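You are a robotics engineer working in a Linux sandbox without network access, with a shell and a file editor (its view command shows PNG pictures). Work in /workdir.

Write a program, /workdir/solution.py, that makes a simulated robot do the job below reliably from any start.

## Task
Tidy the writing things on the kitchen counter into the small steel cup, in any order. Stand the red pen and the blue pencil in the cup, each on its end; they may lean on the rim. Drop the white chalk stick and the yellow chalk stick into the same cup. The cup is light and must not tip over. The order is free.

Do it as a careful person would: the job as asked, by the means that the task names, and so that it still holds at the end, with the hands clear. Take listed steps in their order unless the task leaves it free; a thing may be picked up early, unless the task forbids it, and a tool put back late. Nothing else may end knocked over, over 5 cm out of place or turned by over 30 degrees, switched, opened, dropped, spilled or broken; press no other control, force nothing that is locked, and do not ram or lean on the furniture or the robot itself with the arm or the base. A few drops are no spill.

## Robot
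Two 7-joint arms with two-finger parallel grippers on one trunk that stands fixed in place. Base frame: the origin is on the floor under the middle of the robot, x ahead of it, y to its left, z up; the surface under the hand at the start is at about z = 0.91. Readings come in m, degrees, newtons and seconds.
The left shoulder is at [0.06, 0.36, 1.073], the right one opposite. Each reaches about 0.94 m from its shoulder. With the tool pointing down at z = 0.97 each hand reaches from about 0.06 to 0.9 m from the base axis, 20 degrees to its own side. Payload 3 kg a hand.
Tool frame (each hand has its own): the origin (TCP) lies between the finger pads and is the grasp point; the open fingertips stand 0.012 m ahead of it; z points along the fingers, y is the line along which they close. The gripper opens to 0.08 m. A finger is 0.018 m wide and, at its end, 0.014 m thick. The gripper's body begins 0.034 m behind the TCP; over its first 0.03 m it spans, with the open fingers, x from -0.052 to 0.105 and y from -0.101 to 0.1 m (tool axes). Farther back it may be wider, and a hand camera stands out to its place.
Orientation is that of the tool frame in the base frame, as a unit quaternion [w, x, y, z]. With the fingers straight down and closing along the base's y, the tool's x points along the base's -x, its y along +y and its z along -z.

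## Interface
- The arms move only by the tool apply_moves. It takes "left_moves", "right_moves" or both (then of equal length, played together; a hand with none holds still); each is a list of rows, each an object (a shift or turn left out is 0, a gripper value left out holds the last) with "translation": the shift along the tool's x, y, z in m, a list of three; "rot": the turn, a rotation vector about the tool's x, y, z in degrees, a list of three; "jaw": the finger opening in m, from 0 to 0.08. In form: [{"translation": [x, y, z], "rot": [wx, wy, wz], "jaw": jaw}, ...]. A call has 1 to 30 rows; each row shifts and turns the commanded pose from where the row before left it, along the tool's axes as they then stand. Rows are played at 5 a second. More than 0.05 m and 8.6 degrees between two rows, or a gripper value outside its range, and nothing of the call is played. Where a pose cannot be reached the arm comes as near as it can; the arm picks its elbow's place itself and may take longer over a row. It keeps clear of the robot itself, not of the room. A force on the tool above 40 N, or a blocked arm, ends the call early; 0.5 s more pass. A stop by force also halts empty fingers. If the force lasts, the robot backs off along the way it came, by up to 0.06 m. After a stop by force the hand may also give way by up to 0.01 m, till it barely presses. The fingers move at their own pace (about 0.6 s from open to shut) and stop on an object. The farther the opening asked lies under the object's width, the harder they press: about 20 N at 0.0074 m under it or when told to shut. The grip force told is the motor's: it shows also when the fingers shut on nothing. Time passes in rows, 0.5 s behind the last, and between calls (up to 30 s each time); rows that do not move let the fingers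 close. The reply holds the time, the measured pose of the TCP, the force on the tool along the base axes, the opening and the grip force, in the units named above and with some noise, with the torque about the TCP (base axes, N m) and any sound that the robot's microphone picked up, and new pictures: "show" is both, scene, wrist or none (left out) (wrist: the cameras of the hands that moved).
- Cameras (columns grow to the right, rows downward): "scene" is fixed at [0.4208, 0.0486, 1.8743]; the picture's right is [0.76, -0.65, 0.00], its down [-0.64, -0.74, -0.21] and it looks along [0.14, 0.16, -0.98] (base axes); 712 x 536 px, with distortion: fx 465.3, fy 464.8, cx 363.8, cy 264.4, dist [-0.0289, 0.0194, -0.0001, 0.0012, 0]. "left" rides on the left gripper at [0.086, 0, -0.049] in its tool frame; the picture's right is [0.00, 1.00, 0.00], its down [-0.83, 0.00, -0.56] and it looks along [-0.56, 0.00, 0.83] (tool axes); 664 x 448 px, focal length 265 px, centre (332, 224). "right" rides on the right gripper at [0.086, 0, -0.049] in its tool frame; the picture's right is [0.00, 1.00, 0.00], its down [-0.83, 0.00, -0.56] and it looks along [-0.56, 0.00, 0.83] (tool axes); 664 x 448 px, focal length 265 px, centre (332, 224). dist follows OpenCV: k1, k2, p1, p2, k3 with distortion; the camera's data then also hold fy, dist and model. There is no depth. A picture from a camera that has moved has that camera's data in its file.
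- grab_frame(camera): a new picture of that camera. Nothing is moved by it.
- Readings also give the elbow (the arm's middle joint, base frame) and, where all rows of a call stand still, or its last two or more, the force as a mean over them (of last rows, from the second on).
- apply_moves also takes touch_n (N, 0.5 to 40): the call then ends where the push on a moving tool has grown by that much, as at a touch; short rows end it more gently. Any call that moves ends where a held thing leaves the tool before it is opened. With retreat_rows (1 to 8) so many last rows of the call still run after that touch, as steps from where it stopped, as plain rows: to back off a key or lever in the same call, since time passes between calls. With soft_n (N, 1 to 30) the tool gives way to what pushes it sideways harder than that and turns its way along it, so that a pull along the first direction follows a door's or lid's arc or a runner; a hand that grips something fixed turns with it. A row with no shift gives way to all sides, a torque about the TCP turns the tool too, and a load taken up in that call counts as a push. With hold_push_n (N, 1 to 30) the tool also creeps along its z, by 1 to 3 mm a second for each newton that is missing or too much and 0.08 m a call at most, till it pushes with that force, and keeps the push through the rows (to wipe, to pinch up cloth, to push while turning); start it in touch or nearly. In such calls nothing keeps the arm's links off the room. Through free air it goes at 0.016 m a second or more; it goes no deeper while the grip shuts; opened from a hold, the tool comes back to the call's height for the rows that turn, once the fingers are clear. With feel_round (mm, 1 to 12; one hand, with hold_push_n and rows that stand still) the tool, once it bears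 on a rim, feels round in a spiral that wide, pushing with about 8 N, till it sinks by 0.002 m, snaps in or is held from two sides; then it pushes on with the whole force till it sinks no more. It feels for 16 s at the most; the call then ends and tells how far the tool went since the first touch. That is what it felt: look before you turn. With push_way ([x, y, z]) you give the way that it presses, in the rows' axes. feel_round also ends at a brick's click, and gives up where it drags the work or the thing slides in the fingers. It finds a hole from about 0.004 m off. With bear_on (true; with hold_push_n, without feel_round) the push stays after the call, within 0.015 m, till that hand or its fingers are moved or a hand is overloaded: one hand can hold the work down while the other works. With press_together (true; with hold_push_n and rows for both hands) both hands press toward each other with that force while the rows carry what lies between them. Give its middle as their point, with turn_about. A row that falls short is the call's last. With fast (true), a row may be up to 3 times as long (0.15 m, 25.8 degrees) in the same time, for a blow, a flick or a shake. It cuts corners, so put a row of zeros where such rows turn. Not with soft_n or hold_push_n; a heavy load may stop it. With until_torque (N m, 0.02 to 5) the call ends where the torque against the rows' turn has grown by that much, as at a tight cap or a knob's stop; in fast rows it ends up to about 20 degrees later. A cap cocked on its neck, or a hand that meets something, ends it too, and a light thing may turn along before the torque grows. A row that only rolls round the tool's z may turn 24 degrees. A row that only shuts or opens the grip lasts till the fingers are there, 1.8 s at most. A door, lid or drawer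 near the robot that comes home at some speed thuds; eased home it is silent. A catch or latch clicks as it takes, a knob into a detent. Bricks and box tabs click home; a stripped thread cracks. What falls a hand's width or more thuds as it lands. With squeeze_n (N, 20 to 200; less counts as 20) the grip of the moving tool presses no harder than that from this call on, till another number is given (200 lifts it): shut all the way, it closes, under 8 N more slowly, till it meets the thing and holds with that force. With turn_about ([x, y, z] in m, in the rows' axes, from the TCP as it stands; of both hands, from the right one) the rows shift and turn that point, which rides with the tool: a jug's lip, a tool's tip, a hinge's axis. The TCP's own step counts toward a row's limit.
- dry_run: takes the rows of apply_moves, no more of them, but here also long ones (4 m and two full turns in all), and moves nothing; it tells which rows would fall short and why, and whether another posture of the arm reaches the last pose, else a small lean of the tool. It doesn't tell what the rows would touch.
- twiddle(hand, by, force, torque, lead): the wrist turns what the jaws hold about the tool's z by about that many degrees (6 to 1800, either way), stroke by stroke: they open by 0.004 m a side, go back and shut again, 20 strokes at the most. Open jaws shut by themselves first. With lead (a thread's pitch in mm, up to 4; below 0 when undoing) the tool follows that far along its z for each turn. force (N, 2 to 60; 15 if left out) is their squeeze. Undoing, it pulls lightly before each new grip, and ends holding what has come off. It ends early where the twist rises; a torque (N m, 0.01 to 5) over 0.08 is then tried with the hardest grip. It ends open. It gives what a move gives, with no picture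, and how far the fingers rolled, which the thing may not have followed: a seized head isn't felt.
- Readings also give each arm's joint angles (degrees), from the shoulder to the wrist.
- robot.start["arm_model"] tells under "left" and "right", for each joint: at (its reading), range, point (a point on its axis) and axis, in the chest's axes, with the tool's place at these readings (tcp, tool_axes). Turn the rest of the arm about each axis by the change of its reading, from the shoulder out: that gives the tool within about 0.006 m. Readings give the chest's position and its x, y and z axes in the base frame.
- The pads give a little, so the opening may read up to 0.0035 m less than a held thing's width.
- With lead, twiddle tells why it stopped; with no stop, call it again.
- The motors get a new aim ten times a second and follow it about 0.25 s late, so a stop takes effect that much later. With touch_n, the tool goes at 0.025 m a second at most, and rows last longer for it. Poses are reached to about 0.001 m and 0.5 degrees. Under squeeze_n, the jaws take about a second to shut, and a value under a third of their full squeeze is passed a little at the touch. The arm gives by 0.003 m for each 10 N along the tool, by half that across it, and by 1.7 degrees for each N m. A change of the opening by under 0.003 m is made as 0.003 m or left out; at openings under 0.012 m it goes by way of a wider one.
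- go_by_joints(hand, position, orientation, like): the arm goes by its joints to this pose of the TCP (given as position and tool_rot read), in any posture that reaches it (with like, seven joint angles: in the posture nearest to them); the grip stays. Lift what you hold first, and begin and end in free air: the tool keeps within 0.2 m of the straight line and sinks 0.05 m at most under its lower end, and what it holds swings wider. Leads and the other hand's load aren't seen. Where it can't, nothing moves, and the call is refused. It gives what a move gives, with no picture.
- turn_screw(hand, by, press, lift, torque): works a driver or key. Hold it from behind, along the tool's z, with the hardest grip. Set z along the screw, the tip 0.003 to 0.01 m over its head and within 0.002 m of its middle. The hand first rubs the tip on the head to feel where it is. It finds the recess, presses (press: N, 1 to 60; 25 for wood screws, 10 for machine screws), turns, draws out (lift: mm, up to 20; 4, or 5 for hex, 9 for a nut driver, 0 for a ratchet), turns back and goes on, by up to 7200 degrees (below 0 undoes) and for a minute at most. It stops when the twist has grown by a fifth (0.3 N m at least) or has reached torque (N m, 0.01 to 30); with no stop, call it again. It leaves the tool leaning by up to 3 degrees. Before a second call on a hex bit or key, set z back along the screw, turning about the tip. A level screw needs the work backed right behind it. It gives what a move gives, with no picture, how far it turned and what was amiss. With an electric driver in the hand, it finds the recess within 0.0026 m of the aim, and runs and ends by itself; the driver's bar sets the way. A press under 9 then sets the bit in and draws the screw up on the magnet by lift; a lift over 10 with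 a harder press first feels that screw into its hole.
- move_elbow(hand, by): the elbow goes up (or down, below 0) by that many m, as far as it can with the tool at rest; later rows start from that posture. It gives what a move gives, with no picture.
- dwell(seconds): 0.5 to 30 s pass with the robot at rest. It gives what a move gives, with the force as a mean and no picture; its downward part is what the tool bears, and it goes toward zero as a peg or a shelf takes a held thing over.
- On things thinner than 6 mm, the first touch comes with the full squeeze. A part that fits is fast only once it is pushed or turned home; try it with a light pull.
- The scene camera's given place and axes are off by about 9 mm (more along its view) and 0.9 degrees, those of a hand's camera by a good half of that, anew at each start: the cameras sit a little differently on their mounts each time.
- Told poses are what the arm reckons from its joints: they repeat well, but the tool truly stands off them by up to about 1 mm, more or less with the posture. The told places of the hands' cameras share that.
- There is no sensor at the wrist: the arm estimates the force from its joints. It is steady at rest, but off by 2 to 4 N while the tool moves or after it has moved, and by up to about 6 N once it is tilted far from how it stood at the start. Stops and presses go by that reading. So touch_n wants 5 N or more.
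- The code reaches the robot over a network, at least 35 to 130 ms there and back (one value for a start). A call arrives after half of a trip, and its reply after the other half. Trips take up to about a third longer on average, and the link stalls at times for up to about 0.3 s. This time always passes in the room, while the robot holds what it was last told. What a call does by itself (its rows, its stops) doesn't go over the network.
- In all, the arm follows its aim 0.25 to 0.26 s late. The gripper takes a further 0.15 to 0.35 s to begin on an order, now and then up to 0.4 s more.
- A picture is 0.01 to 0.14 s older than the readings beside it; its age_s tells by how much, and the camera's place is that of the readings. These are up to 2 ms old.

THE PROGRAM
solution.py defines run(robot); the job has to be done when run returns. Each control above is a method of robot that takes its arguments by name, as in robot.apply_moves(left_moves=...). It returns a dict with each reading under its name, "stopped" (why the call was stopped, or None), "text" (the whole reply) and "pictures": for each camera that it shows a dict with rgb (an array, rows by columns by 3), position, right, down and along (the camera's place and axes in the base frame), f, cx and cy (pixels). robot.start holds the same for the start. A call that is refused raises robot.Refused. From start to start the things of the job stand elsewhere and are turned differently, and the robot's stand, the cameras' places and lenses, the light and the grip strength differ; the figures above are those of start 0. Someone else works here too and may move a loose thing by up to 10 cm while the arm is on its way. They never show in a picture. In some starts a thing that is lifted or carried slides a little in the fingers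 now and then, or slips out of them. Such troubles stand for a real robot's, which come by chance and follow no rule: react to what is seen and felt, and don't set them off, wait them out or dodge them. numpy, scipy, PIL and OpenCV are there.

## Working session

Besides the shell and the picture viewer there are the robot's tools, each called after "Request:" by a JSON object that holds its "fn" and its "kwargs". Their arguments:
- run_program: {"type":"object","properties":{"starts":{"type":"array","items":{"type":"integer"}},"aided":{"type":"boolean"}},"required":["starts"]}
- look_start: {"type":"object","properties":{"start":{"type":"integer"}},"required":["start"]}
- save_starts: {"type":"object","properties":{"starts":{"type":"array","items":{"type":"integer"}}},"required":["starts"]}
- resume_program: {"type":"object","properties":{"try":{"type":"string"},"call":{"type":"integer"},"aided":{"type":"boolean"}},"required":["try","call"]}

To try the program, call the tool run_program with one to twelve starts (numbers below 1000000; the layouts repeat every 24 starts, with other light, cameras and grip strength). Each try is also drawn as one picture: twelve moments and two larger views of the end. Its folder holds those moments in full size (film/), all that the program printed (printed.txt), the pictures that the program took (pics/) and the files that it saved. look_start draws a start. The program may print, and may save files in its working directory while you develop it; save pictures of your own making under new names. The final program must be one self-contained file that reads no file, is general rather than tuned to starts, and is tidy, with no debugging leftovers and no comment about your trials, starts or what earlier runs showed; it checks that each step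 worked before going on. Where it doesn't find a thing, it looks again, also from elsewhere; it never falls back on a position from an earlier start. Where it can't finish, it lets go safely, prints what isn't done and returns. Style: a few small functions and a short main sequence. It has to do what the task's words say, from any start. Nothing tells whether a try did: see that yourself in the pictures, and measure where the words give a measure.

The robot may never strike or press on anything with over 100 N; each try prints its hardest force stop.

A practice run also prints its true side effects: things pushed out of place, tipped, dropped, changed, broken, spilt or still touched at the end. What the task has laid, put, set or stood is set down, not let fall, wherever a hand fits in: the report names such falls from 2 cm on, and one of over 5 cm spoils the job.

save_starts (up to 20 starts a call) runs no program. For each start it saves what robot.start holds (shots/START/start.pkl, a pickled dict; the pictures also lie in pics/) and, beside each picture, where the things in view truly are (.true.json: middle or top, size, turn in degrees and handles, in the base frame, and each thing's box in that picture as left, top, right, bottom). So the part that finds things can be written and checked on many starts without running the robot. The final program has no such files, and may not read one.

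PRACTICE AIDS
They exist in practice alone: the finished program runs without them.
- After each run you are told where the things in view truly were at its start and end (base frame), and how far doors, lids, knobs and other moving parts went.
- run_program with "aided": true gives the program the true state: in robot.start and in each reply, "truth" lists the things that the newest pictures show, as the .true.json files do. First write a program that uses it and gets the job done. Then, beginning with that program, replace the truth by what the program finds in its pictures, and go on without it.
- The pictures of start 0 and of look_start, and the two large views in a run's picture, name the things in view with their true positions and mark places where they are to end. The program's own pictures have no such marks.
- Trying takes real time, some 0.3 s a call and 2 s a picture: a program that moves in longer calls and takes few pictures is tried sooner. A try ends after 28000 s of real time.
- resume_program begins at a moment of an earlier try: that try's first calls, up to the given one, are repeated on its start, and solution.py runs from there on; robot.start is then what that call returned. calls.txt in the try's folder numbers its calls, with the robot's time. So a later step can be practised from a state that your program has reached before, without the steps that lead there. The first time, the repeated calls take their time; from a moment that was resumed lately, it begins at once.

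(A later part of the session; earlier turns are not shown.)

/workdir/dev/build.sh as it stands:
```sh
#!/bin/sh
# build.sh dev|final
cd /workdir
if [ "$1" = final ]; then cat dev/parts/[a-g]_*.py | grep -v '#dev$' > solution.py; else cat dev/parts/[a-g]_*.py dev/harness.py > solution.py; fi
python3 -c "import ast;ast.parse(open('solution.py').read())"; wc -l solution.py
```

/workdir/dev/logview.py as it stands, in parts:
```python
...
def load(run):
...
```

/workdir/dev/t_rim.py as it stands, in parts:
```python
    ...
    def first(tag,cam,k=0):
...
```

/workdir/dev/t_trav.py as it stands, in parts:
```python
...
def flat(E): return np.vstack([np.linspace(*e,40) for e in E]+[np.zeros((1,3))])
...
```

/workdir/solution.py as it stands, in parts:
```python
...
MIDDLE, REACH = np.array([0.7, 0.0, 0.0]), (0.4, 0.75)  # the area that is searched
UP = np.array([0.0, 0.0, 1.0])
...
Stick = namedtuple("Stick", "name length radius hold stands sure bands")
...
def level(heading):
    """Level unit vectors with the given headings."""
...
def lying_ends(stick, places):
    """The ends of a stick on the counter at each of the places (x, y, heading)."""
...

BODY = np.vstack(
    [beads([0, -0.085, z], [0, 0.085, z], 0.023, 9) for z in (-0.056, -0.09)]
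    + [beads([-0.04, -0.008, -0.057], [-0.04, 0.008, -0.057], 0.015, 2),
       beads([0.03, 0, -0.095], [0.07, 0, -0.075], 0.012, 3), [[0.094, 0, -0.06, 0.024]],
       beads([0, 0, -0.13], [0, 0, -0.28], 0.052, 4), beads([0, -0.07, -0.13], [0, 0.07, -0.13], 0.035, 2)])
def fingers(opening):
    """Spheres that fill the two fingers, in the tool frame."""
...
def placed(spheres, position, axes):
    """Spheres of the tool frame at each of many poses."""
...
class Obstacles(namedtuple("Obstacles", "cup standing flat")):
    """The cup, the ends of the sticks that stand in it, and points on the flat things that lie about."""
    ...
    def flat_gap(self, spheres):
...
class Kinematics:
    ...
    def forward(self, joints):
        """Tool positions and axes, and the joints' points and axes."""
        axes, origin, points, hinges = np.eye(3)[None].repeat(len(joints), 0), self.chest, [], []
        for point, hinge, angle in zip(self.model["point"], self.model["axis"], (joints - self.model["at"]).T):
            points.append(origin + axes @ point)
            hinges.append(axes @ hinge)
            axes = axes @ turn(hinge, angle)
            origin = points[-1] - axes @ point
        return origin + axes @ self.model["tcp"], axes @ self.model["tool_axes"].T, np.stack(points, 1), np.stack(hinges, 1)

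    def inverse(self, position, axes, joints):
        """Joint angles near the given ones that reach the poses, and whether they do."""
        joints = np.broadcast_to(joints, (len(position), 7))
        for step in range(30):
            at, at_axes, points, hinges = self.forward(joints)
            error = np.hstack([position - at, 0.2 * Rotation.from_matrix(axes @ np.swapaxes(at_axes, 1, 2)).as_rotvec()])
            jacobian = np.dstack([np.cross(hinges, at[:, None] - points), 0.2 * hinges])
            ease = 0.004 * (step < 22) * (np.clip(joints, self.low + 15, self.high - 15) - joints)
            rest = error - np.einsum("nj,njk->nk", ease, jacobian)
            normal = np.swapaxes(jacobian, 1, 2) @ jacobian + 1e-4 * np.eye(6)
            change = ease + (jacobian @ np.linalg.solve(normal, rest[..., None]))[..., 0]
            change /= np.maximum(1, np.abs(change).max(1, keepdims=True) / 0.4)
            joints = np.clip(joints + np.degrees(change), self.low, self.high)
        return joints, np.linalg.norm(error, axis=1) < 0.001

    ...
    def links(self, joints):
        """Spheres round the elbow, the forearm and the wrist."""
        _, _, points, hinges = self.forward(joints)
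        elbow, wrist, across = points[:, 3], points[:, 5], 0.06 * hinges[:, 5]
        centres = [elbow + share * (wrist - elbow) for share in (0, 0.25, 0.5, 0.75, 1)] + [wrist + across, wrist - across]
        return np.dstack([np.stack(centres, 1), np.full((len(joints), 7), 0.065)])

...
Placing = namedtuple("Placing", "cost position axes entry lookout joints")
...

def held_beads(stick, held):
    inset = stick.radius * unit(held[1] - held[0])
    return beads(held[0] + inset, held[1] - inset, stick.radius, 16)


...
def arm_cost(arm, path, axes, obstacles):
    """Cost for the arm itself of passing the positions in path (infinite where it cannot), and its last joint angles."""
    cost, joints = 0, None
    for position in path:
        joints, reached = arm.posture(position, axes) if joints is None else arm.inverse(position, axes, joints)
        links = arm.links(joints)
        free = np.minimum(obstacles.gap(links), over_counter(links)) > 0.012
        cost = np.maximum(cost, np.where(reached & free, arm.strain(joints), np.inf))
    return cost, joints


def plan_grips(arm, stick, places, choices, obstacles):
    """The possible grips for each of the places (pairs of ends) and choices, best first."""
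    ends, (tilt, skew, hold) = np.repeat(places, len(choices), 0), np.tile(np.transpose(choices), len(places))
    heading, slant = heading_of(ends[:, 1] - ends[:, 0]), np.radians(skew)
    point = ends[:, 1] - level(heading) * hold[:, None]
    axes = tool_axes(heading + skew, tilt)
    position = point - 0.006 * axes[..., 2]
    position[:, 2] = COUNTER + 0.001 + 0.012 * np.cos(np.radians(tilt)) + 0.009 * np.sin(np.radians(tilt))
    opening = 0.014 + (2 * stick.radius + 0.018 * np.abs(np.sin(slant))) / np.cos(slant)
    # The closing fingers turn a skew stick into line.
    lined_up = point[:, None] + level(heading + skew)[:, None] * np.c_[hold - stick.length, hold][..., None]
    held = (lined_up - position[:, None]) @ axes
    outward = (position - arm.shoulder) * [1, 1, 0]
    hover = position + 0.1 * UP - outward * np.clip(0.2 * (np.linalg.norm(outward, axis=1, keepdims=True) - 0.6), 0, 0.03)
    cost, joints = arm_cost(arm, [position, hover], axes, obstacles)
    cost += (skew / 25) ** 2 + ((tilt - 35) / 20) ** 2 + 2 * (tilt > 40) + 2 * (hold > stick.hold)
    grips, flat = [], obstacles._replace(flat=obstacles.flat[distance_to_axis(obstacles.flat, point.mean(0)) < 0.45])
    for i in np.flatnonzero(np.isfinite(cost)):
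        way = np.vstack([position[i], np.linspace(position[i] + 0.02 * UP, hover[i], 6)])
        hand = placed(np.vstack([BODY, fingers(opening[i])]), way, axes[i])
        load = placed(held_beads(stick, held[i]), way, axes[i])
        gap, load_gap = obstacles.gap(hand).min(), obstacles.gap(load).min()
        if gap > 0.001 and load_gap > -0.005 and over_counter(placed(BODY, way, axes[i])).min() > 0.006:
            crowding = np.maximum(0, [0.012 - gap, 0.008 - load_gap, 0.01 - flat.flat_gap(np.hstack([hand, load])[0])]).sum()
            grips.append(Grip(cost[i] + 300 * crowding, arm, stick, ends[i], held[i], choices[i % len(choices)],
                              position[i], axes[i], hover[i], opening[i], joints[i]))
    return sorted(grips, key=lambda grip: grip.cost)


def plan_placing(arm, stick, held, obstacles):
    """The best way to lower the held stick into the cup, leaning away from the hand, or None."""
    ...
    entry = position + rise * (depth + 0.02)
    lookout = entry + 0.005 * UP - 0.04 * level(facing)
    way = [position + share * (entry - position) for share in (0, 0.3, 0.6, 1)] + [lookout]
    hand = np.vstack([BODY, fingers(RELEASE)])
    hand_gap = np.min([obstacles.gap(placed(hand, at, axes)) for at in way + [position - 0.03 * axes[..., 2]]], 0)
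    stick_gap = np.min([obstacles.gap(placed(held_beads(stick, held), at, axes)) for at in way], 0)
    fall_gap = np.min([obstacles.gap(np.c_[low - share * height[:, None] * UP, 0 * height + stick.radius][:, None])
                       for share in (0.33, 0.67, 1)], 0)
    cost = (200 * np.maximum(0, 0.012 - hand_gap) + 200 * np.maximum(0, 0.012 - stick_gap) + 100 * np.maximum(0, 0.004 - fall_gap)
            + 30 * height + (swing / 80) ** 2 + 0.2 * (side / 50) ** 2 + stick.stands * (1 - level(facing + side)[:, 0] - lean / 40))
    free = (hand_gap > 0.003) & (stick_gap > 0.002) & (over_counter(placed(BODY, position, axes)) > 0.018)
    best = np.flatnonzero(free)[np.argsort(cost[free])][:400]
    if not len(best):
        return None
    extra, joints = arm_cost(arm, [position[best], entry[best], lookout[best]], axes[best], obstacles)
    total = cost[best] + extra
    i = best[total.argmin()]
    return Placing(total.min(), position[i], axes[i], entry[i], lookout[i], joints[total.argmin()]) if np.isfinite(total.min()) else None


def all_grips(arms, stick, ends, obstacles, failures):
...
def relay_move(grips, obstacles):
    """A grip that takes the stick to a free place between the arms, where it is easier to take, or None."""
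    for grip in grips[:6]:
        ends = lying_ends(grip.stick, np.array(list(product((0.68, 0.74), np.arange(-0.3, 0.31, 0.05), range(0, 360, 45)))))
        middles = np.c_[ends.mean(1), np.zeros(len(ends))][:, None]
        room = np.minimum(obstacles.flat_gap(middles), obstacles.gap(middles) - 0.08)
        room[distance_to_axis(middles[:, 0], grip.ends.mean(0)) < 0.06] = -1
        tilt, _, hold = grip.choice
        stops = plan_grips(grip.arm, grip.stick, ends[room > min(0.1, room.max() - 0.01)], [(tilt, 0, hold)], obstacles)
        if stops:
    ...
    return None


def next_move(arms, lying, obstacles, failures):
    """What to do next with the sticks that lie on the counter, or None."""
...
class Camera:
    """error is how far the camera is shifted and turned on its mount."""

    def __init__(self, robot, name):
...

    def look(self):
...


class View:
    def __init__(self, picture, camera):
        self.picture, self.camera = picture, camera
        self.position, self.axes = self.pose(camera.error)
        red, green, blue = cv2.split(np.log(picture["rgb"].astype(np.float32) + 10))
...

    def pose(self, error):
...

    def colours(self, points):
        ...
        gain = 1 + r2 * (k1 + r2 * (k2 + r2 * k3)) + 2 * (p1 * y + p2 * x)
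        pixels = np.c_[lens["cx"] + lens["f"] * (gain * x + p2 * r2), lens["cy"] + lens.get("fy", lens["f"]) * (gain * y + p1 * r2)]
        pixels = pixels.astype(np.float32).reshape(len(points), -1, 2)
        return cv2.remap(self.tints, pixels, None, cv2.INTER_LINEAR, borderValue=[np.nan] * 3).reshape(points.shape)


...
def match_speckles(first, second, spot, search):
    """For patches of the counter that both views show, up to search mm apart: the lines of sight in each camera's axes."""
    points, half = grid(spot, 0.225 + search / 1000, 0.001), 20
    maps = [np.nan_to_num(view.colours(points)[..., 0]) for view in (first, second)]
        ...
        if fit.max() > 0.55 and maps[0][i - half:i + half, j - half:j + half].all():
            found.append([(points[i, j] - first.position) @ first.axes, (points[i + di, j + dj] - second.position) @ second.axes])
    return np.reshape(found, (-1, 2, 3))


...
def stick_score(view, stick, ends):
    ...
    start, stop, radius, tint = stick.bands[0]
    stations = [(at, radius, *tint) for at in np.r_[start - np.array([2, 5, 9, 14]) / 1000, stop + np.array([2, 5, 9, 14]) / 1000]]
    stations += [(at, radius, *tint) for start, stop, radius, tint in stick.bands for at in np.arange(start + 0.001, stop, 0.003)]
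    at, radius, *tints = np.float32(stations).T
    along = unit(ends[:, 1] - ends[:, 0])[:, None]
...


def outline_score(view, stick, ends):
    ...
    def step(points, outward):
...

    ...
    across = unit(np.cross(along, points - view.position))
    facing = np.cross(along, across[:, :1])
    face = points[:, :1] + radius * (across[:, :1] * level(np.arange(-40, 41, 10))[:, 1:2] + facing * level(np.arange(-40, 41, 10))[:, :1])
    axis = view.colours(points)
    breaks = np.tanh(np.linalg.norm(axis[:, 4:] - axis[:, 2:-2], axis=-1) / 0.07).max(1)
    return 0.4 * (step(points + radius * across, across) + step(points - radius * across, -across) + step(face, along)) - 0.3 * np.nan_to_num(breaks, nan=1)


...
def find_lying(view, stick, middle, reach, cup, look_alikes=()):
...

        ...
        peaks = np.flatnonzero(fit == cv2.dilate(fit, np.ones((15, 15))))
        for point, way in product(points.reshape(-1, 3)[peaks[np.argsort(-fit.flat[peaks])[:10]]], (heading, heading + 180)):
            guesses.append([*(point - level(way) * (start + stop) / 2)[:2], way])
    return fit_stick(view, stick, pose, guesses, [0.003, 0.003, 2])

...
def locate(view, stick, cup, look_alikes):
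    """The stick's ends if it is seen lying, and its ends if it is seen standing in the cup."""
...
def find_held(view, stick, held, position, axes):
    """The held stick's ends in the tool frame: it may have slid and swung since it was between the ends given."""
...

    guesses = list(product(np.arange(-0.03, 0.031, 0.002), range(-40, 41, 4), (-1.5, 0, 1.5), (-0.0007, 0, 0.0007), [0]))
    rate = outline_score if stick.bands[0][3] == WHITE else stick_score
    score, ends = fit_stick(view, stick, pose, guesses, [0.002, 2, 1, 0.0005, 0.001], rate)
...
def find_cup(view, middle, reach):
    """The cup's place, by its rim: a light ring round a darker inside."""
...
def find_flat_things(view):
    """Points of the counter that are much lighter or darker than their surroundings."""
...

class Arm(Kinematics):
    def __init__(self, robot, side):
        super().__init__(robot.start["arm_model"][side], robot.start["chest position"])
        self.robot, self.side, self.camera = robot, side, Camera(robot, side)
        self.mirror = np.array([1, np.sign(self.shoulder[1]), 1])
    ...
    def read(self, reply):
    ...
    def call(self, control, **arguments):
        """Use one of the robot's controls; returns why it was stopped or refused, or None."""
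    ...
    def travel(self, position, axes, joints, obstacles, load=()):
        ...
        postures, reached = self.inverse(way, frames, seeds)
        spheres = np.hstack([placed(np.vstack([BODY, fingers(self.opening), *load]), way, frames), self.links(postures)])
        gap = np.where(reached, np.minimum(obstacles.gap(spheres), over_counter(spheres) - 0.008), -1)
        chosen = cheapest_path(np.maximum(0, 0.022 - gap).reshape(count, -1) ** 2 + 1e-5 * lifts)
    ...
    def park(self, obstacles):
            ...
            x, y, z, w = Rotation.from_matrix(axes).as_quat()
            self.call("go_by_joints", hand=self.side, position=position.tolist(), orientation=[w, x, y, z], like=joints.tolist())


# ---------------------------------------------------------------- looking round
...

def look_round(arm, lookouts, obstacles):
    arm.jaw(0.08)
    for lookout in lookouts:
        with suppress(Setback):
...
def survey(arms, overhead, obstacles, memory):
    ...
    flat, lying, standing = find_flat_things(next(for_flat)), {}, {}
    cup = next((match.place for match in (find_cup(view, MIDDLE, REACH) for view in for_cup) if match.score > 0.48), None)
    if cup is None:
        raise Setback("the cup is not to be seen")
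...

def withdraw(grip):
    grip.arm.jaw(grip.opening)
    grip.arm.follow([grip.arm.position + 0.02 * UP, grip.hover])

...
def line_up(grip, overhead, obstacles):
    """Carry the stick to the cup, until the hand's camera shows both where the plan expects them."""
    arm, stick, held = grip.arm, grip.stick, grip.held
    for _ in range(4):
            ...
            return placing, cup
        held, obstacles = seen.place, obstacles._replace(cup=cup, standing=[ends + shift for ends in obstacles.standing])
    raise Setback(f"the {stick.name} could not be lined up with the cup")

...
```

```bash
cd /workdir; cp solution.py /tmp/before.py; python3 - <<'E'
import glob
def sub(old,new):
    hits=[f for f in glob.glob('/workdir/dev/parts/*.py') if old in open(f).read()]
    assert len(hits)==1,(old,hits)
    s=open(hits[0]).read(); assert s.count(old)==1; open(hits[0],'w').write(s.replace(old,new))
sub('''        return origin + axes @ self.model["tcp"], axes @ self.model["tool_axes"].T, np.stack(points, 1), np.stack(hinges, 1)
''','''        position = origin + axes @ self.model["tcp"]
        return position, axes @ self.model["tool_axes"].T, np.stack(points, 1), np.stack(hinges, 1)
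''')
sub('''            error = np.hstack([position - at, 0.2 * Rotation.from_matrix(axes @ np.swapaxes(at_axes, 1, 2)).as_rotvec()])
''','''            twist = Rotation.from_matrix(axes @ np.swapaxes(at_axes, 1, 2)).as_rotvec()
            error = np.hstack([position - at, 0.2 * twist])
''')
sub('''        centres = [elbow + share * (wrist - elbow) for share in (0, 0.25, 0.5, 0.75, 1)] + [wrist + across, wrist - across]
''','''        centres = [*np.linspace(elbow, wrist, 5), wrist + across, wrist - across]
''')
sub('''    """Cost for the arm itself of passing the positions in path (infinite where it cannot), and its last joint angles."""
''','''    """The arm's strain on the positions in path (infinite where it cannot pass), and its last joint angles."""
''')
sub('''    hover = position + 0.1 * UP - outward * np.clip(0.2 * (np.linalg.norm(outward, axis=1, keepdims=True) - 0.6), 0, 0.03)
''','''    stretch = np.linalg.norm(outward, axis=1, keepdims=True) - 0.6
    hover = position + 0.1 * UP - outward * np.clip(0.2 * stretch, 0, 0.03)
''')
sub('''            crowding = np.maximum(0, [0.012 - gap, 0.008 - load_gap, 0.01 - flat.flat_gap(np.hstack([hand, load])[0])]).sum()
''','''            flat_gap = flat.flat_gap(np.hstack([hand, load])[0])
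            crowding = np.maximum(0, [0.012 - gap, 0.008 - load_gap, 0.01 - flat_gap]).sum()
''')
sub('''    cost = (200 * np.maximum(0, 0.012 - hand_gap) + 200 * np.maximum(0, 0.012 - stick_gap) + 100 * np.maximum(0, 0.004 - fall_gap)
            + 30 * height + (swing / 80) ** 2 + 0.2 * (side / 50) ** 2 + stick.stands * (1 - level(facing + side)[:, 0] - lean / 40))
''','''    cost = [200, 200, 100] @ np.maximum(0, [0.012 - hand_gap, 0.012 - stick_gap, 0.004 - fall_gap])
    cost += 30 * height + (swing / 80) ** 2 + 0.2 * (side / 50) ** 2
    cost += stick.stands * (1 - level(facing + side)[:, 0] - lean / 40)
''')
sub('''    i = best[total.argmin()]
    return Placing(total.min(), position[i], axes[i], entry[i], lookout[i], joints[total.argmin()]) if np.isfinite(total.min()) else None
''','''    i = best[total.argmin()]
    placing = Placing(total.min(), position[i], axes[i], entry[i], lookout[i], joints[total.argmin()])
    return placing if np.isfinite(placing.cost) else None
''')
sub('''    for grip in grips[:6]:
        ends = lying_ends(grip.stick, np.array(list(product((0.68, 0.74), np.arange(-0.3, 0.31, 0.05), range(0, 360, 45)))))
''','''    places = np.array(list(product((0.68, 0.74), np.arange(-0.3, 0.31, 0.05), range(0, 360, 45))))
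    for grip in grips[:6]:
        ends = lying_ends(grip.stick, places)
''')
sub('''        pixels = np.c_[lens["cx"] + lens["f"] * (gain * x + p2 * r2), lens["cy"] + lens.get("fy", lens["f"]) * (gain * y + p1 * r2)]
''','''        pixels = np.c_[lens["cx"] + lens["f"] * (gain * x + p2 * r2),
                       lens["cy"] + lens.get("fy", lens["f"]) * (gain * y + p1 * r2)]
''')
sub('''    """For patches of the counter that both views show, up to search mm apart: the lines of sight in each camera's axes."""
''','''    """Each camera's lines of sight to patches of the counter that both views show, up to search mm apart."""
''')
sub('''            found.append([(points[i, j] - first.position) @ first.axes, (points[i + di, j + dj] - second.position) @ second.axes])
''','''            found.append([(points[i, j] - first.position) @ first.axes,
                          (points[i + di, j + dj] - second.position) @ second.axes])
''')
sub('''    stations = [(at, radius, *tint) for at in np.r_[start - np.array([2, 5, 9, 14]) / 1000, stop + np.array([2, 5, 9, 14]) / 1000]]
    stations += [(at, radius, *tint) for start, stop, radius, tint in stick.bands for at in np.arange(start + 0.001, stop, 0.003)]
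''','''    beyond = np.array([0.002, 0.005, 0.009, 0.014])
    stations = [(at, radius, *tint) for at in np.r_[start - beyond, stop + beyond]]
    stations += [(at, band[2], *band[3]) for band in stick.bands for at in np.arange(band[0] + 0.001, band[1], 0.003)]
''')
sub('''    facing = np.cross(along, across[:, :1])
    face = points[:, :1] + radius * (across[:, :1] * level(np.arange(-40, 41, 10))[:, 1:2] + facing * level(np.arange(-40, 41, 10))[:, :1])
''','''    facing, arc = np.cross(along, across[:, :1]), np.radians(np.arange(-40, 41, 10))[:, None]
    face = points[:, :1] + radius * (across[:, :1] * np.sin(arc) + facing * np.cos(arc))
''')
sub('''    return 0.4 * (step(points + radius * across, across) + step(points - radius * across, -across) + step(face, along)) - 0.3 * np.nan_to_num(breaks, nan=1)
''','''    edges = step(points + radius * across, across) + step(points - radius * across, -across) + step(face, along)
    return 0.4 * edges - 0.3 * np.nan_to_num(breaks, nan=1)
''')
sub('''        for point, way in product(points.reshape(-1, 3)[peaks[np.argsort(-fit.flat[peaks])[:10]]], (heading, heading + 180)):
''','''        highest = points.reshape(-1, 3)[peaks[np.argsort(-fit.flat[peaks])[:10]]]
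        for point, way in product(highest, (heading, heading + 180)):
''')
sub('''    guesses = list(product(np.arange(-0.03, 0.031, 0.002), range(-40, 41, 4), (-1.5, 0, 1.5), (-0.0007, 0, 0.0007), [0]))
''','''    slides = np.arange(-0.03, 0.031, 0.002)
    guesses = list(product(slides, range(-40, 41, 4), (-1.5, 0, 1.5), (-0.0007, 0, 0.0007), [0]))
''')
sub('''        spheres = np.hstack([placed(np.vstack([BODY, fingers(self.opening), *load]), way, frames), self.links(postures)])
''','''        hand = np.vstack([BODY, fingers(self.opening), *load])
        spheres = np.hstack([placed(hand, way, frames), self.links(postures)])
''')
sub('''            self.call("go_by_joints", hand=self.side, position=position.tolist(), orientation=[w, x, y, z], like=joints.tolist())
''','''            self.call("go_by_joints", hand=self.side, position=position.tolist(), orientation=[w, x, y, z],
                      like=joints.tolist())
''')
sub('''    cup = next((match.place for match in (find_cup(view, MIDDLE, REACH) for view in for_cup) if match.score > 0.48), None)
''','''    matches = (find_cup(view, MIDDLE, REACH) for view in for_cup)
    cup = next((match.place for match in matches if match.score > 0.48), None)
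''')
sub('''        held, obstacles = seen.place, obstacles._replace(cup=cup, standing=[ends + shift for ends in obstacles.standing])
''','''        held = seen.place
        obstacles = obstacles._replace(cup=cup, standing=[ends + shift for ends in obstacles.standing])
''')
sub('''BODY = np.vstack(
''','''BODY = np.vstack(  # spheres that fill the gripper's body and its camera, in the tool frame
''')
sub('''def held_beads(stick, held):
''','''def held_beads(stick, held):
    """Spheres that fill a stick between the ends given."""
''')
sub('''def look_round(arm, lookouts, obstacles):
''','''def look_round(arm, lookouts, obstacles):
    """The hand camera's views from those of the lookouts that can be reached."""
''')
sub('''def withdraw(grip):
''','''def withdraw(grip):
    """Open the fingers and go back up."""
''')
sub('''    """Carry the stick to the cup, until the hand's camera shows both where the plan expects them."""
''','''    """Carry the stick to the cup, until both are seen where the plan expects them; returns the plan and the cup."""
''')
sub('''class Arm(Kinematics):
''','''class Arm(Kinematics):
    """One arm of the robot, with its latest readings."""

''')
sub('''class View:
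''','''class View:
    """A picture, with the corrected pose of its camera."""

''')
sub('''    """error is how far the camera is shifted and turned on its mount."""
''','''    """One of the robot's cameras; error is how far it is shifted and turned on its mount."""
''')
E
dev/build.sh final; awk 'length>120{print FILENAME":"NR": "length": "$0}' solution.py
cat > dev/t_same.py <<'E'
import importlib.util,sys,pickle,cv2,numpy as np
from collections import Counter
sys.path.insert(0,'dev'); from logview import load
def mod(p):
    s=importlib.util.spec_from_file_location('m',p); m=importlib.util.module_from_spec(s); s.loader.exec_module(m); return m
out=[]
for M in (mod('/tmp/before.py'),mod('solution.py')):
    r=[]
    L=load('014_start209')
    class R: start=pickle.load(open('shots/17/start.pkl','rb'))
    arms=[M.Arm(R,'left'),M.Arm(R,'right')]
    errs={}
    for e in L: errs.update(e['extra'].get('errors',{}))
    def view(e):
        c=M.Camera(None,e['cam']); c.error=errs[e['cam']]; return M.View(e['pic'],c)
    v=view(L[7]); cup=M.find_cup(v,M.MIDDLE,M.REACH).place; r.append(cup)
    lying={s:M.locate(v,s,cup,[])[0] for s in M.STICKS}; r+=list(lying.values())
    ob=M.Obstacles(cup,[],np.vstack([M.find_flat_things(v),*(np.linspace(*e,40) for e in lying.values())]))
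    for k in range(4):
        mv=M.next_move(arms,dict(list(lying.items())[k:]),ob,Counter()); r+=[mv.grip.position,mv.grip.hover,np.array(mv.grip.cost)]
        if mv.stop: r.append(mv.stop.position)
        p=M.plan_placing(mv.grip.arm,mv.grip.stick,mv.grip.held,mv.obstacles)
        if p: r+=[p.position,np.array(p.cost)]
    for e in L:
        if e['tag'].endswith('lookout') and e['cam']!='scene':
            x=e['extra']; w,a,b,c=e['state'][x['side']+'_tool_rot']
            m=M.find_held(view(e),M.Stick(*x['stick']),x['held'],np.array(e['state'][x['side']+'_position']),M.Rotation.from_quat([a,b,c,w]).as_matrix()); r+=[m.place,np.array(m.score)]
    r.append(M.match_speckles(view(L[1]),view(L[0]),np.array([.66,.27,.91]),12))
    out.append(r)
print(len(out[0]),max(np.abs(a-b).max() for a,b in zip(*out)))
E
python3 dev/t_same.py
python3 - <<'E'
import ast,builtins,re
src=open('/workdir/solution.py').read(); t=ast.parse(src)
names=[n.name for n in ast.walk(t) if isinstance(n,(ast.FunctionDef,ast.ClassDef))]+[a.asname or a.name for n in ast.walk(t) if isinstance(n,(ast.Import,ast.ImportFrom)) for a in n.names]+[x.id for n in t.body if isinstance(n,ast.Assign) for g in n.targets for x in ast.walk(g) if isinstance(x,ast.Name)]
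print('unused',[n for n in names if len(re.findall(r'\b'+n+r'\b',src))<2])
stored={n.id for n in ast.walk(t) if isinstance(n,ast.Name) and not isinstance(n.ctx,ast.Load)}|{a.arg for a in ast.walk(t) if isinstance(a,ast.arg)}|set(names)|set(dir(builtins))|{h.name for h in ast.walk(t) if isinstance(h,ast.ExceptHandler)}
print('undefined',{n.id for n in ast.walk(t) if isinstance(n,ast.Name)}-stored)
E
sed -n '715,965p' solution.py
```

```text
970 solution.py
36 0.0
unused ['run']
undefined set()
        """Position, axes and joint angles of a pose given for the left arm."""
        position, axes = position * self.mirror, tool_axes(np.array([heading * self.mirror[1]]), np.array([tilt]))
        return position, axes[0], self.posture(position[None], axes)[0][0]

    def park(self, obstacles):
        """Get out of the overhead camera's view, and undo the elbow's drift."""
        position, axes, joints = self.mirrored(*PARKED)
        if np.linalg.norm(self.position - position) > 0.01:
            try:
                self.travel(position, axes, joints, obstacles)
            except Setback:
                self.follow([np.r_[self.position[:2], max(self.position[2], RIM_Z + 0.17)]], slack=0.03)
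        if np.abs(self.joints - joints).max() > 25:
            x, y, z, w = Rotation.from_matrix(axes).as_quat()
            self.call("go_by_joints", hand=self.side, position=position.tolist(), orientation=[w, x, y, z],
                      like=joints.tolist())


# ---------------------------------------------------------------- looking round

Scene = namedtuple("Scene", "lying standing obstacles")
# For each stick: why it is out of sight, the places of things mistaken for it, and how often each grip failed.
Memory = namedtuple("Memory", "out_of_sight look_alikes failures")
DROPPED, LOST = "in the cup", "not to be seen"
NOTHING_KNOWN = Obstacles(np.zeros(3), [], np.zeros((1, 3)))
LOOKOUTS = [((0.5, 0.3, 1.15), 180, -10), ((0.64, 0.22, 1.13), 240, 25), ((0.64, 0.32, 1.13), 120, 25),
            ((0.55, 0.55, 1.15), 180, 20), ((0.7, 0.4, 1.15), 180, 10), ((0.66, 0.05, 1.15), 180, 5)]


def park(arms, obstacles):
    for arm in arms:
        arm.park(obstacles)


def look_round(arm, lookouts, obstacles):
    """The hand camera's views from those of the lookouts that can be reached."""
    arm.jaw(0.08)
    for lookout in lookouts:
        with suppress(Setback):
            arm.travel(*arm.mirrored(*lookout), obstacles)
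            yield arm.camera.look()
    arm.park(obstacles)


def calibrate(arms, overhead):
    """Work out how the cameras sit on their mounts, from views of the same stretches of counter."""
    park(arms, NOTHING_KNOWN)
    above = overhead.look()
    close_ups = [list(look_round(arm, LOOKOUTS[:3], NOTHING_KNOWN)) for arm in arms]
    for search in (70, 12):
        pairs = [(a, b, match_speckles(a, b, arm.mirror * [0.66, 0.27, COUNTER], search))
                 for arm, seen in zip(arms, close_ups)
                 for a, b in combinations([View(view.picture, view.camera) for view in (*seen, above)], 2)]
        fit_mounts([overhead] + [arm.camera for arm in arms], pairs)


def views(arms, overhead, obstacles):
    """The view from above and then, as long as more are asked for, views from the hands."""
    park(arms, obstacles)
    yield overhead.look()
    for arm in arms:
        yield from look_round(arm, LOOKOUTS, obstacles)


def survey(arms, overhead, obstacles, memory):
    """Find the cup and the sticks. One that is not in view is searched for, unless it is known to be out of sight."""
    for_flat, for_cup, *for_sticks = tee(views(arms, overhead, obstacles), 2 + len(STICKS))
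    flat, lying, standing = find_flat_things(next(for_flat)), {}, {}
    matches = (find_cup(view, MIDDLE, REACH) for view in for_cup)
    cup = next((match.place for match in matches if match.score > 0.48), None)
    if cup is None:
        raise Setback("the cup is not to be seen")
    for stick, stick_views in zip(STICKS, for_sticks):
        for view in stick_views:
            on_counter, in_cup = locate(view, stick, cup, memory.look_alikes[stick.name])
            if on_counter is not None:
                lying[stick] = on_counter
            if in_cup is not None:
                standing[stick] = in_cup
            if stick in lying or stick in standing or stick.name in memory.out_of_sight:
                break
        else:
            memory.out_of_sight[stick.name] = LOST
    unseen = any(stick.stands and stick not in lying and stick not in standing for stick in STICKS)
    obstacles = Obstacles(cup, [*standing.values(), *(leaning_in(cup) if unseen else [])],
                          np.vstack([flat, *(np.linspace(*ends, 40) for ends in lying.values())]))
    park(arms, obstacles)
    return Scene(lying, standing, obstacles)


# ---------------------------------------------------------------- the steps

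def check_cup(views, cup):
    """It is a setback if the cup shows up away from its place."""
    place = find_cup_again(views, cup)
    if place is not None and np.linalg.norm(place - cup) > 0.01:
        raise Setback("the cup is not where it was")


def refined(grip, view, obstacles):
    """The same grip on the stick where the hand's camera now shows it."""
    stick, middle = grip.stick, grip.ends.mean(0)
    score, ends = find_lying(view, stick, middle, stick.length / 2 + 0.03, obstacles.cup)
    if score < 0.7 * stick.sure:
        raise NotThere(f"the {stick.name} is not there")
    if (ends[1] - ends[0]) @ (grip.ends[1] - grip.ends[0]) < 0:
        stick, ends = reversed_stick(stick), ends[::-1]
    grips = plan_grips(grip.arm, stick, [ends], [grip.choice], obstacles)
    if score < stick.sure or np.abs(ends - grip.ends).max() > 0.025 or not grips:
        raise Setback(f"the {stick.name} is not where it was")
    return grips[0]


def lower(grip, short):
    """Go down from above to the grip's pose, or that much short of it, feeling for the counter."""
    goal = grip.position + short * UP
    grip.arm.follow([goal + 0.03 * UP, goal + 0.014 * UP], [grip.axes] * 2)
    grip.arm.follow([goal], [grip.axes], step=0.004, slack=0.003, touch_n=7)


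def pick_up(grip, overhead, obstacles):
    """Grip the stick; returns the grip as it was taken."""
    arm = grip.arm
    arm.jaw(grip.opening)
    arm.travel(grip.hover, grip.axes, grip.joints, obstacles)
    view = arm.camera.look()
    check_cup([view, overhead.look()], obstacles.cup)
    grip = refined(grip, view, obstacles)
    try:
        lower(grip, 0)
        if not still_there(arm.camera.look(), grip.stick, grip.ends):
            raise Setback(f"the {grip.stick.name} is not where it was")
        arm.jaw(0)
        if not arm.holding:
            raise Setback(f"the grip missed the {grip.stick.name}")
        arm.follow([arm.position + 0.025 * UP], step=0.013)
    except Setback:
        withdraw(grip)
        raise
    return grip


def withdraw(grip):
    """Open the fingers and go back up."""
    grip.arm.jaw(grip.opening)
    grip.arm.follow([grip.arm.position + 0.02 * UP, grip.hover])


def put_down(grip, held, obstacles):
    """Lay the held stick on the counter at the grip's place."""
    grip.arm.travel(grip.position + 0.03 * UP, grip.axes, grip.joints, obstacles, [held_beads(grip.stick, held)])
    try:
        lower(grip, 0.001)
    finally:
        withdraw(grip)


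def let_go(arm):
    """The last resort: feel straight down until the stick or the hand touches, and open."""
    start = arm.position
    arm.play(rows_along([start, np.r_[start[:2], COUNTER]], [arm.axes] * 2, 0.01), touch_n=6)
    arm.jaw(RELEASE)
    arm.follow([start])


def line_up(grip, overhead, obstacles):
    """Carry the stick to the cup, until both are seen where the plan expects them; returns the plan and the cup."""
    arm, stick, held = grip.arm, grip.stick, grip.held
    for _ in range(4):
        placing = plan_placing(arm, stick, held, obstacles)
        if not placing:
            break
        arm.travel(placing.lookout, placing.axes, placing.joints, obstacles, [held_beads(stick, held)])
        view = arm.camera.look()
        seen = find_held(view, stick, held, arm.position, arm.axes)
        cup = find_cup_again([view, overhead.look()], obstacles.cup)
        if cup is None or seen.score < 0.2:
            break
        shift = cup - obstacles.cup
        if np.linalg.norm(shift) < 0.005 and np.linalg.norm(seen.place[1] - held[1]) < 0.005:
            return placing, cup
        held = seen.place
        obstacles = obstacles._replace(cup=cup, standing=[ends + shift for ends in obstacles.standing])
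    raise Setback(f"the {stick.name} could not be lined up with the cup")


def put_in_cup(arm, placing, overhead, cup):
    """Lower the stick into the cup, let go and back away; where it touches too early, lift it out again."""
    arm.follow([placing.entry], [placing.axes], step=0.02)
    try:
        arm.follow([placing.position], [placing.axes], step=0.01, slack=0.012, touch_n=7)
        check_cup([overhead.look()], cup)
        arm.jaw(RELEASE)
    finally:
        back = arm.position - 0.04 * arm.axes[:, 2]
        away = [back, back + 0.05 * UP + placing.lookout - placing.entry]
        arm.follow([placing.entry] if arm.holding else away, step=0.02)


def carry_out(move, overhead):
    """Pick the stick up and take it to the cup or to its stop; it is laid back where that fails."""
    grip = pick_up(move.grip, overhead, move.obstacles)
    try:
        if move.stop:
            put_down(move.stop, grip.held, move.obstacles)
        else:
            placing, cup = line_up(grip, overhead, move.obstacles)
            put_in_cup(grip.arm, placing, overhead, cup)
    finally:
        if grip.arm.holding:
            put_down(grip, grip.held, move.obstacles)


def attempt(move, overhead, memory):
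    """Carry out a move and note what has become of its stick."""
    arm, stick = move.grip.arm, move.grip.stick
    try:
        carry_out(move, overhead)
    except Setback as setback:
        print(f"Looking again: {setback}.")
        memory.failures[stick.name, arm.side, move.grip.choice] += 1
        if isinstance(setback, NotThere):
            memory.look_alikes[stick.name].append(move.grip.ends.mean(0))
        else:
            memory.out_of_sight.pop(stick.name, None)
        if arm.holding:
            let_go(arm)
    else:
        memory.out_of_sight.pop(stick.name, None)
        if not move.stop and not stick.stands:
            memory.out_of_sight[stick.name] = DROPPED


def report(scene, memory):
    """Print what is not done."""
    states = {stick.name: "still on the counter" if stick in scene.lying else memory.out_of_sight.get(stick.name, LOST)
              for stick in STICKS if stick not in scene.standing}
    undone = "; ".join(f"the {name} is {state}" for name, state in states.items() if state != DROPPED)
    print(f"Not done: {undone}." if undone else "The pen, the pencil and both chalk sticks are in the cup.")


def run(robot):
    arms, overhead = [Arm(robot, "left"), Arm(robot, "right")], Camera(robot, "scene")
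    scene, memory = Scene({}, {}, NOTHING_KNOWN), Memory({}, defaultdict(list), Counter())
    try:
        calibrate(arms, overhead)
        scene = survey(arms, overhead, scene.obstacles, memory)
        for _ in range(MOST_MOVES):
            move = next_move(arms, scene.lying, scene.obstacles, memory.failures)
            if not move:
                break
```

Request:
{"fn": "run_program", "kwargs": {"starts": [300,301,302,303,304,305,306,307,308,309,310,311], "aided": false}}

```text
start 300: the program ran to its end; ended at 228 s after 103 calls; force stops 0; side effects: none; picture: runs/015_start300/film.png
truly, at the start (base frame, m): pen middle [0.615, 0.051, 0.915], turned -125.0 degrees; grinder cup top [0.782, -0.07, 0.914], turned 134.0 degrees; pencil middle [0.58, -0.203, 0.914], turned -131.0 degrees; chalk stick middle [0.75, -0.18, 0.915], turned -15.0 degrees; grounds cup middle [0.782, -0.07, 0.948], turned 134.0 degrees; chalk stick middle [0.47, -0.283, 0.915], turned -53.0 degrees; teaspoon middle [0.7, -0.44, 0.914], turned -90.0 degrees
truly, at the end (base frame, m): pen middle [0.797, -0.076, 0.968], turned -176.0 degrees; grinder cup top [0.782, -0.07, 0.914], turned 134.0 degrees; pencil middle [0.807, -0.065, 0.98], turned -174.0 degrees; chalk stick middle [0.784, -0.052, 0.95], turned 88.0 degrees; grounds cup middle [0.782, -0.07, 0.948], turned 134.0 degrees; chalk stick middle [0.794, -0.053, 0.95], turned -103.0 degrees
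truly, parts that move: kitchen towel drawer slides from 0 (shut) to 413 (open) mm: -0 at the start, -0 to -0 on the way, -0 at the end; silverware drawer slides from 0 (shut) to 413 (open) mm: 0 at the start, 0 to 0 on the way, 0 at the end
The pen, the pencil and both chalk sticks are in the cup.

start 301: the program ran to its end; ended at 248 s after 113 calls; force stops 0; side effects: none; picture: runs/015_start301/film.png
truly, at the start (base frame, m): pen middle [0.726, 0.07, 0.915], turned 64.0 degrees; grinder cup top [0.764, -0.171, 0.914], turned 103.0 degrees; pencil middle [0.711, -0.561, 0.914], turned 155.0 degrees; chalk stick middle [0.55, 0.115, 0.915], turned 118.0 degrees; grounds cup middle [0.764, -0.171, 0.948], turned 103.0 degrees; chalk stick middle [0.598, -0.072, 0.915], turned -179.0 degrees
truly, at the end (base frame, m): pen middle [0.78, -0.164, 0.97], turned -9.0 degrees; grinder cup top [0.764, -0.171, 0.914], turned 103.0 degrees; pencil middle [0.79, -0.174, 0.98], turned -6.0 degrees; chalk stick middle [0.766, -0.175, 0.94], turned 50.0 degrees; grounds cup middle [0.764, -0.171, 0.948], turned 103.0 degrees; chalk stick middle [0.765, -0.193, 0.951], turned 157.0 degrees
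truly, parts that move: kitchen towel drawer slides from 0 (shut) to 413 (open) mm: -0 at the start, -0 to -0 on the way, -0 at the end; silverware drawer slides from 0 (shut) to 413 (open) mm: 0 at the start, 0 to 0 on the way, 0 at the end
Looking again: the blue pencil is not where it was.
The pen, the pencil and both chalk sticks are in the cup.

start 302: the program ran to its end; ended at 259 s after 117 calls; force stops 0; side effects: none; picture: runs/015_start302/film.png
truly, at the start (base frame, m): pen middle [0.692, 0.145, 0.915], turned -28.0 degrees; grinder cup top [0.533, 0.14, 0.914], turned -54.0 degrees; pencil middle [0.674, -0.166, 0.914], turned -107.0 degrees; chalk stick middle [0.541, 0.278, 0.915], turned -1.0 degrees; grounds cup middle [0.533, 0.14, 0.948], turned -54.0 degrees; chalk stick middle [0.431, 0.097, 0.915], turned -130.0 degrees; teaspoon middle [0.65, -0.306, 0.914], turned -90.0 degrees
truly, at the end (base frame, m): pen middle [0.549, 0.136, 0.971], turned 19.0 degrees; grinder cup top [0.533, 0.14, 0.914], turned -54.0 degrees; pencil middle [0.556, 0.149, 0.979], turned -160.0 degrees; chalk stick middle [0.516, 0.138, 0.946], turned -138.0 degrees; grounds cup middle [0.533, 0.14, 0.948], turned -54.0 degrees; chalk stick middle [0.536, 0.146, 0.946], turned -120.0 degrees
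truly, parts that move: kitchen towel drawer slides from 0 (shut) to 413 (open) mm: -0 at the start, -0 to -0 on the way, -0 at the end
Looking again: the stick slipped out of the right hand.
The pen, the pencil and both chalk sticks are in the cup.

start 303: the program ran to its end; ended at 229 s after 104 calls; force stops 0; side effects: none; picture: runs/015_start303/film.png
truly, at the start (base frame, m): pen middle [0.755, 0.262, 0.915], turned 129.0 degrees; grinder cup top [0.773, -0.106, 0.914], turned -56.0 degrees; pencil middle [0.563, -0.191, 0.914], turned -38.0 degrees; chalk stick middle [0.594, -0.091, 0.915], turned 113.0 degrees; grounds cup middle [0.773, -0.106, 0.948], turned -56.0 degrees; chalk stick middle [0.666, 0.047, 0.915], turned -23.0 degrees; teaspoon middle [0.66, -0.3, 0.914], turned -90.0 degrees
truly, at the end (base frame, m): pen middle [0.787, -0.107, 0.97], turned -2.0 degrees; grinder cup top [0.773, -0.107, 0.914], turned -56.0 degrees; pencil middle [0.8, -0.098, 0.981], turned -2.0 degrees; chalk stick middle [0.779, -0.122, 0.945], turned 53.0 degrees; grounds cup middle [0.773, -0.107, 0.948], turned -56.0 degrees; chalk stick middle [0.774, -0.112, 0.941], turned 50.0 degrees
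truly, parts that move: kitchen towel drawer slides from 0 (shut) to 413 (open) mm: -0 at the start, -0 to -0 on the way, -0 at the end; silverware drawer slides from 0 (shut) to 413 (open) mm: 0 at the start, 0 to 0 on the way, 0 at the end
The pen, the pencil and both chalk sticks are in the cup.

start 304: the program ran to its end; ended at 215 s after 102 calls; force stops 0; side effects: none; picture: runs/015_start304/film.png
truly, at the start (base frame, m): pen middle [0.511, 0.196, 0.915], turned -82.0 degrees; grinder cup top [0.756, -0.356, 0.914], turned -73.0 degrees; pencil middle [0.532, -0.531, 0.914], turned -57.0 degrees; chalk stick middle [0.819, -0.123, 0.915], turned 15.0 degrees; grounds cup middle [0.756, -0.356, 0.948], turned -73.0 degrees; chalk stick middle [0.634, -0.214, 0.915], turned -22.0 degrees; teaspoon middle [0.7, -0.449, 0.914], turned -90.0 degrees
truly, at the end (base frame, m): pen middle [0.767, -0.373, 0.971], turned -12.0 degrees; grinder cup top [0.756, -0.356, 0.914], turned -73.0 degrees; pencil middle [0.785, -0.356, 0.982], turned -22.0 degrees; chalk stick middle [0.751, -0.359, 0.948], turned 118.0 degrees; grounds cup middle [0.756, -0.356, 0.948], turned -73.0 degrees; chalk stick middle [0.757, -0.354, 0.94], turned -111.0 degrees
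truly, parts that move: kitchen towel drawer slides from 0 (shut) to 413 (open) mm: -0 at the start, -0 to -0 on the way, -0 at the end; silverware drawer slides from 0 (shut) to 413 (open) mm: 0 at the start, 0 to 0 on the way, 0 at the end
The pen, the pencil and both chalk sticks are in the cup.

start 305: the program ran to its end; ended at 296 s after 132 calls; force stops 0; side effects: none; picture: runs/015_start305/film.png
truly, at the start (base frame, m): pen middle [0.635, 0.066, 0.915], turned -5.0 degrees; grinder cup top [0.542, 0.198, 0.914], turned -89.0 degrees; pencil middle [0.452, -0.213, 0.914], turned 119.0 degrees; chalk stick middle [0.627, 0.244, 0.915], turned 10.0 degrees; grounds cup middle [0.542, 0.198, 0.948], turned -89.0 degrees; chalk stick middle [0.458, -0.081, 0.915], turned -35.0 degrees; teaspoon middle [0.597, -0.3, 0.914], turned -90.0 degrees
truly, at the end (base frame, m): pen middle [0.557, 0.208, 0.969], turned 9.0 degrees; grinder cup top [0.542, 0.198, 0.914], turned -89.0 degrees; pencil middle [0.567, 0.2, 0.98], turned -171.0 degrees; chalk stick middle [0.53, 0.2, 0.955], turned -169.0 degrees; grounds cup middle [0.542, 0.198, 0.948], turned -89.0 degrees; chalk stick middle [0.545, 0.195, 0.94], turned -53.0 degrees
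Looking again: the red pen is not where it was.
The pen, the pencil and both chalk sticks are in the cup.

start 306: the program ran to its end; ended at 228 s after 103 calls; force stops 0; side effects: none; picture: runs/015_start306/film.png
truly, at the start (base frame, m): pen middle [0.664, 0.079, 0.915], turned 137.0 degrees; grinder cup top [0.788, -0.137, 0.914], turned 83.0 degrees; pencil middle [0.641, -0.071, 0.914], turned -148.0 degrees; chalk stick middle [0.478, 0.085, 0.915], turned -86.0 degrees; grounds cup middle [0.788, -0.137, 0.948], turned 83.0 degrees; chalk stick middle [0.472, -0.228, 0.915], turned -95.0 degrees; teaspoon middle [0.7, -0.334, 0.914], turned -90.0 degrees
truly, at the end (base frame, m): pen middle [0.796, -0.158, 0.972], turned -20.0 degrees; grinder cup top [0.788, -0.137, 0.914], turned 83.0 degrees; pencil middle [0.815, -0.148, 0.982], turned -43.0 degrees; chalk stick middle [0.793, -0.143, 0.95], turned -124.0 degrees; grounds cup middle [0.788, -0.137, 0.948], turned 83.0 degrees; chalk stick middle [0.783, -0.121, 0.946], turned -84.0 degrees
truly, parts that move: kitchen towel drawer slides from 0 (shut) to 413 (open) mm: -0 at the start, -0 to -0 on the way, -0 at the end; silverware drawer slides from 0 (shut) to 413 (open) mm: 0 at the start, 0 to 0 on the way, 0 at the end
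The pen, the pencil and both chalk sticks are in the cup.

start 307: the program ran to its end; ended at 326 s after 138 calls; force stops 0; side effects: none; picture: runs/015_start307/film.png
truly, at the start (base frame, m): pen middle [0.707, -0.019, 0.915], turned -175.0 degrees; grinder cup top [0.903, -0.212, 0.914], turned -150.0 degrees; pencil middle [0.659, -0.368, 0.914], turned -167.0 degrees; chalk stick middle [0.933, 0.055, 0.915], turned -56.0 degrees; grounds cup middle [0.903, -0.212, 0.948], turned -150.0 degrees; chalk stick middle [0.743, 0.039, 0.915], turned -64.0 degrees
truly, at the end (base frame, m): pen middle [0.918, -0.221, 0.97], turned 2.0 degrees; grinder cup top [0.903, -0.212, 0.914], turned -149.0 degrees; pencil middle [0.928, -0.211, 0.979], turned 179.0 degrees; chalk stick middle [0.906, -0.198, 0.956], turned 69.0 degrees; grounds cup middle [0.903, -0.212, 0.948], turned -149.0 degrees; chalk stick middle [0.906, -0.206, 0.94], turned 111.0 degrees
truly, parts that move: kitchen towel drawer slides from 0 (shut) to 413 (open) mm: -0 at the start, -0 to -0 on the way, -0 at the end; silverware drawer slides from 0 (shut) to 413 (open) mm: 0 at the start, 0 to 0 on the way, 0 at the end
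Looking again: the stick slipped out of the right hand.
The pen, the pencil and both chalk sticks are in the cup.

start 308: the program ran to its end; ended at 305 s after 131 calls; force stops 0; side effects: none; picture: runs/015_start308/film.png
truly, at the start (base frame, m): pen middle [0.725, 0.275, 0.915], turned 174.0 degrees; grinder cup top [0.773, 0.193, 0.914], turned 102.0 degrees; pencil middle [0.624, -0.26, 0.914], turned -46.0 degrees; chalk stick middle [0.753, 0.004, 0.915], turned -120.0 degrees; grounds cup middle [0.773, 0.193, 0.948], turned 102.0 degrees; chalk stick middle [0.674, -0.088, 0.915], turned -25.0 degrees
truly, at the end (base frame, m): pen middle [0.786, 0.176, 0.972], turned -6.0 degrees; grinder cup top [0.773, 0.193, 0.914], turned 103.0 degrees; pencil middle [0.803, 0.191, 0.983], turned -30.0 degrees; chalk stick middle [0.765, 0.188, 0.948], turned 106.0 degrees; grounds cup middle [0.773, 0.193, 0.948], turned 103.0 degrees; chalk stick middle [0.77, 0.203, 0.948], turned 175.0 degrees
truly, parts that move: kitchen towel drawer slides from 0 (shut) to 413 (open) mm: -0 at the start, -0 to -0 on the way, -0 at the end; silverware drawer slides from 0 (shut) to 413 (open) mm: 0 at the start, 0 to 0 on the way, 0 at the end
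Looking again: the stick slipped out of the left hand.
Looking again: the stick slipped out of the left hand.
The pen, the pencil and both chalk sticks are in the cup.

start 309: the program ran to its end; ended at 296 s after 131 calls; force stops 0; side effects: none; picture: runs/015_start309/film.png
truly, at the start (base frame, m): pen middle [0.396, 0.159, 0.915], turned -97.0 degrees; grinder cup top [0.863, -0.035, 0.914], turned 60.0 degrees; pencil middle [0.484, -0.143, 0.914], turned -114.0 degrees; chalk stick middle [0.496, 0.11, 0.915], turned -49.0 degrees; grounds cup middle [0.863, -0.035, 0.948], turned 60.0 degrees; chalk stick middle [0.391, -0.058, 0.915], turned 145.0 degrees; teaspoon middle [0.6, -0.305, 0.914], turned -90.0 degrees
truly, at the end (base frame, m): pen middle [0.88, -0.032, 0.968], turned -140.0 degrees; grinder cup top [0.863, -0.035, 0.914], turned 61.0 degrees; pencil middle [0.882, -0.017, 0.981], turned 43.0 degrees; chalk stick middle [0.851, -0.035, 0.948], turned -87.0 degrees; grounds cup middle [0.863, -0.035, 0.948], turned 61.0 degrees; chalk stick middle [0.849, -0.046, 0.946], turned -120.0 degrees
truly, parts that move: kitchen towel drawer slides from 0 (shut) to 413 (open) mm: -0 at the start, -0 to -0 on the way, -0 at the end; silverware drawer slides from 0 (shut) to 413 (open) mm: 0 at the start, 0 to 0 on the way, 0 at the end
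Looking again: the blue pencil is not where it was.
The pen, the pencil and both chalk sticks are in the cup.

start 310: the program ran to its end; ended at 239 s after 105 calls; force stops 0; side effects: none; picture: runs/015_start310/film.png
truly, at the start (base frame, m): pen middle [0.563, 0.264, 0.915], turned 40.0 degrees; grinder cup top [0.777, 0.028, 0.914], turned 157.0 degrees; pencil middle [0.65, 0.04, 0.914], turned -75.0 degrees; chalk stick middle [0.727, -0.074, 0.915], turned 117.0 degrees; grounds cup middle [0.777, 0.028, 0.948], turned 157.0 degrees; chalk stick middle [0.774, -0.126, 0.915], turned 92.0 degrees; teaspoon middle [0.7, -0.237, 0.914], turned -90.0 degrees
truly, at the end (base frame, m): pen middle [0.793, 0.033, 0.968], turned 4.0 degrees; grinder cup top [0.777, 0.028, 0.914], turned 157.0 degrees; pencil middle [0.802, 0.023, 0.98], turned -177.0 degrees; chalk stick middle [0.767, 0.038, 0.951], turned -145.0 degrees; grounds cup middle [0.777, 0.028, 0.948], turned 157.0 degrees; chalk stick middle [0.785, 0.048, 0.949], turned -160.0 degrees
truly, parts that move: kitchen towel drawer slides from 0 (shut) to 413 (open) mm: -0 at the start, -0 to -0 on the way, -0 at the end; silverware drawer slides from 0 (shut) to 413 (open) mm: 0 at the start, 0 to 0 on the way, 0 at the end
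The pen, the pencil and both chalk sticks are in the cup.

start 311: the program ran to its end; ended at 259 s after 116 calls; force stops 0; side effects: none; picture: runs/015_start311/film.png
truly, at the start (base frame, m): pen middle [0.564, 0.153, 0.915], turned -81.0 degrees; grinder cup top [0.887, -0.23, 0.914], turned -157.0 degrees; pencil middle [0.765, -0.459, 0.914], turned -13.0 degrees; chalk stick middle [0.792, -0.092, 0.915], turned 166.0 degrees; grounds cup middle [0.887, -0.23, 0.948], turned -157.0 degrees; chalk stick middle [0.734, -0.317, 0.915], turned 143.0 degrees
truly, at the end (base frame, m): pen middle [0.901, -0.245, 0.971], turned -2.0 degrees; grinder cup top [0.887, -0.231, 0.914], turned -157.0 degrees; pencil middle [0.912, -0.235, 0.979], turned 169.0 degrees; chalk stick middle [0.892, -0.211, 0.949], turned 108.0 degrees; grounds cup middle [0.887, -0.231, 0.948], turned -157.0 degrees; chalk stick middle [0.899, -0.221, 0.949], turned -69.0 degrees
truly, parts that move: kitchen towel drawer slides from 0 (shut) to 413 (open) mm: -0 at the start, -0 to -0 on the way, -0 at the end; silverware drawer slides from 0 (shut) to 413 (open) mm: 0 at the start, 0 to 0 on the way, 0 at the end
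Looking again: the stick slipped out of the right hand.
The pen, the pencil and both chalk sticks are in the cup.
```

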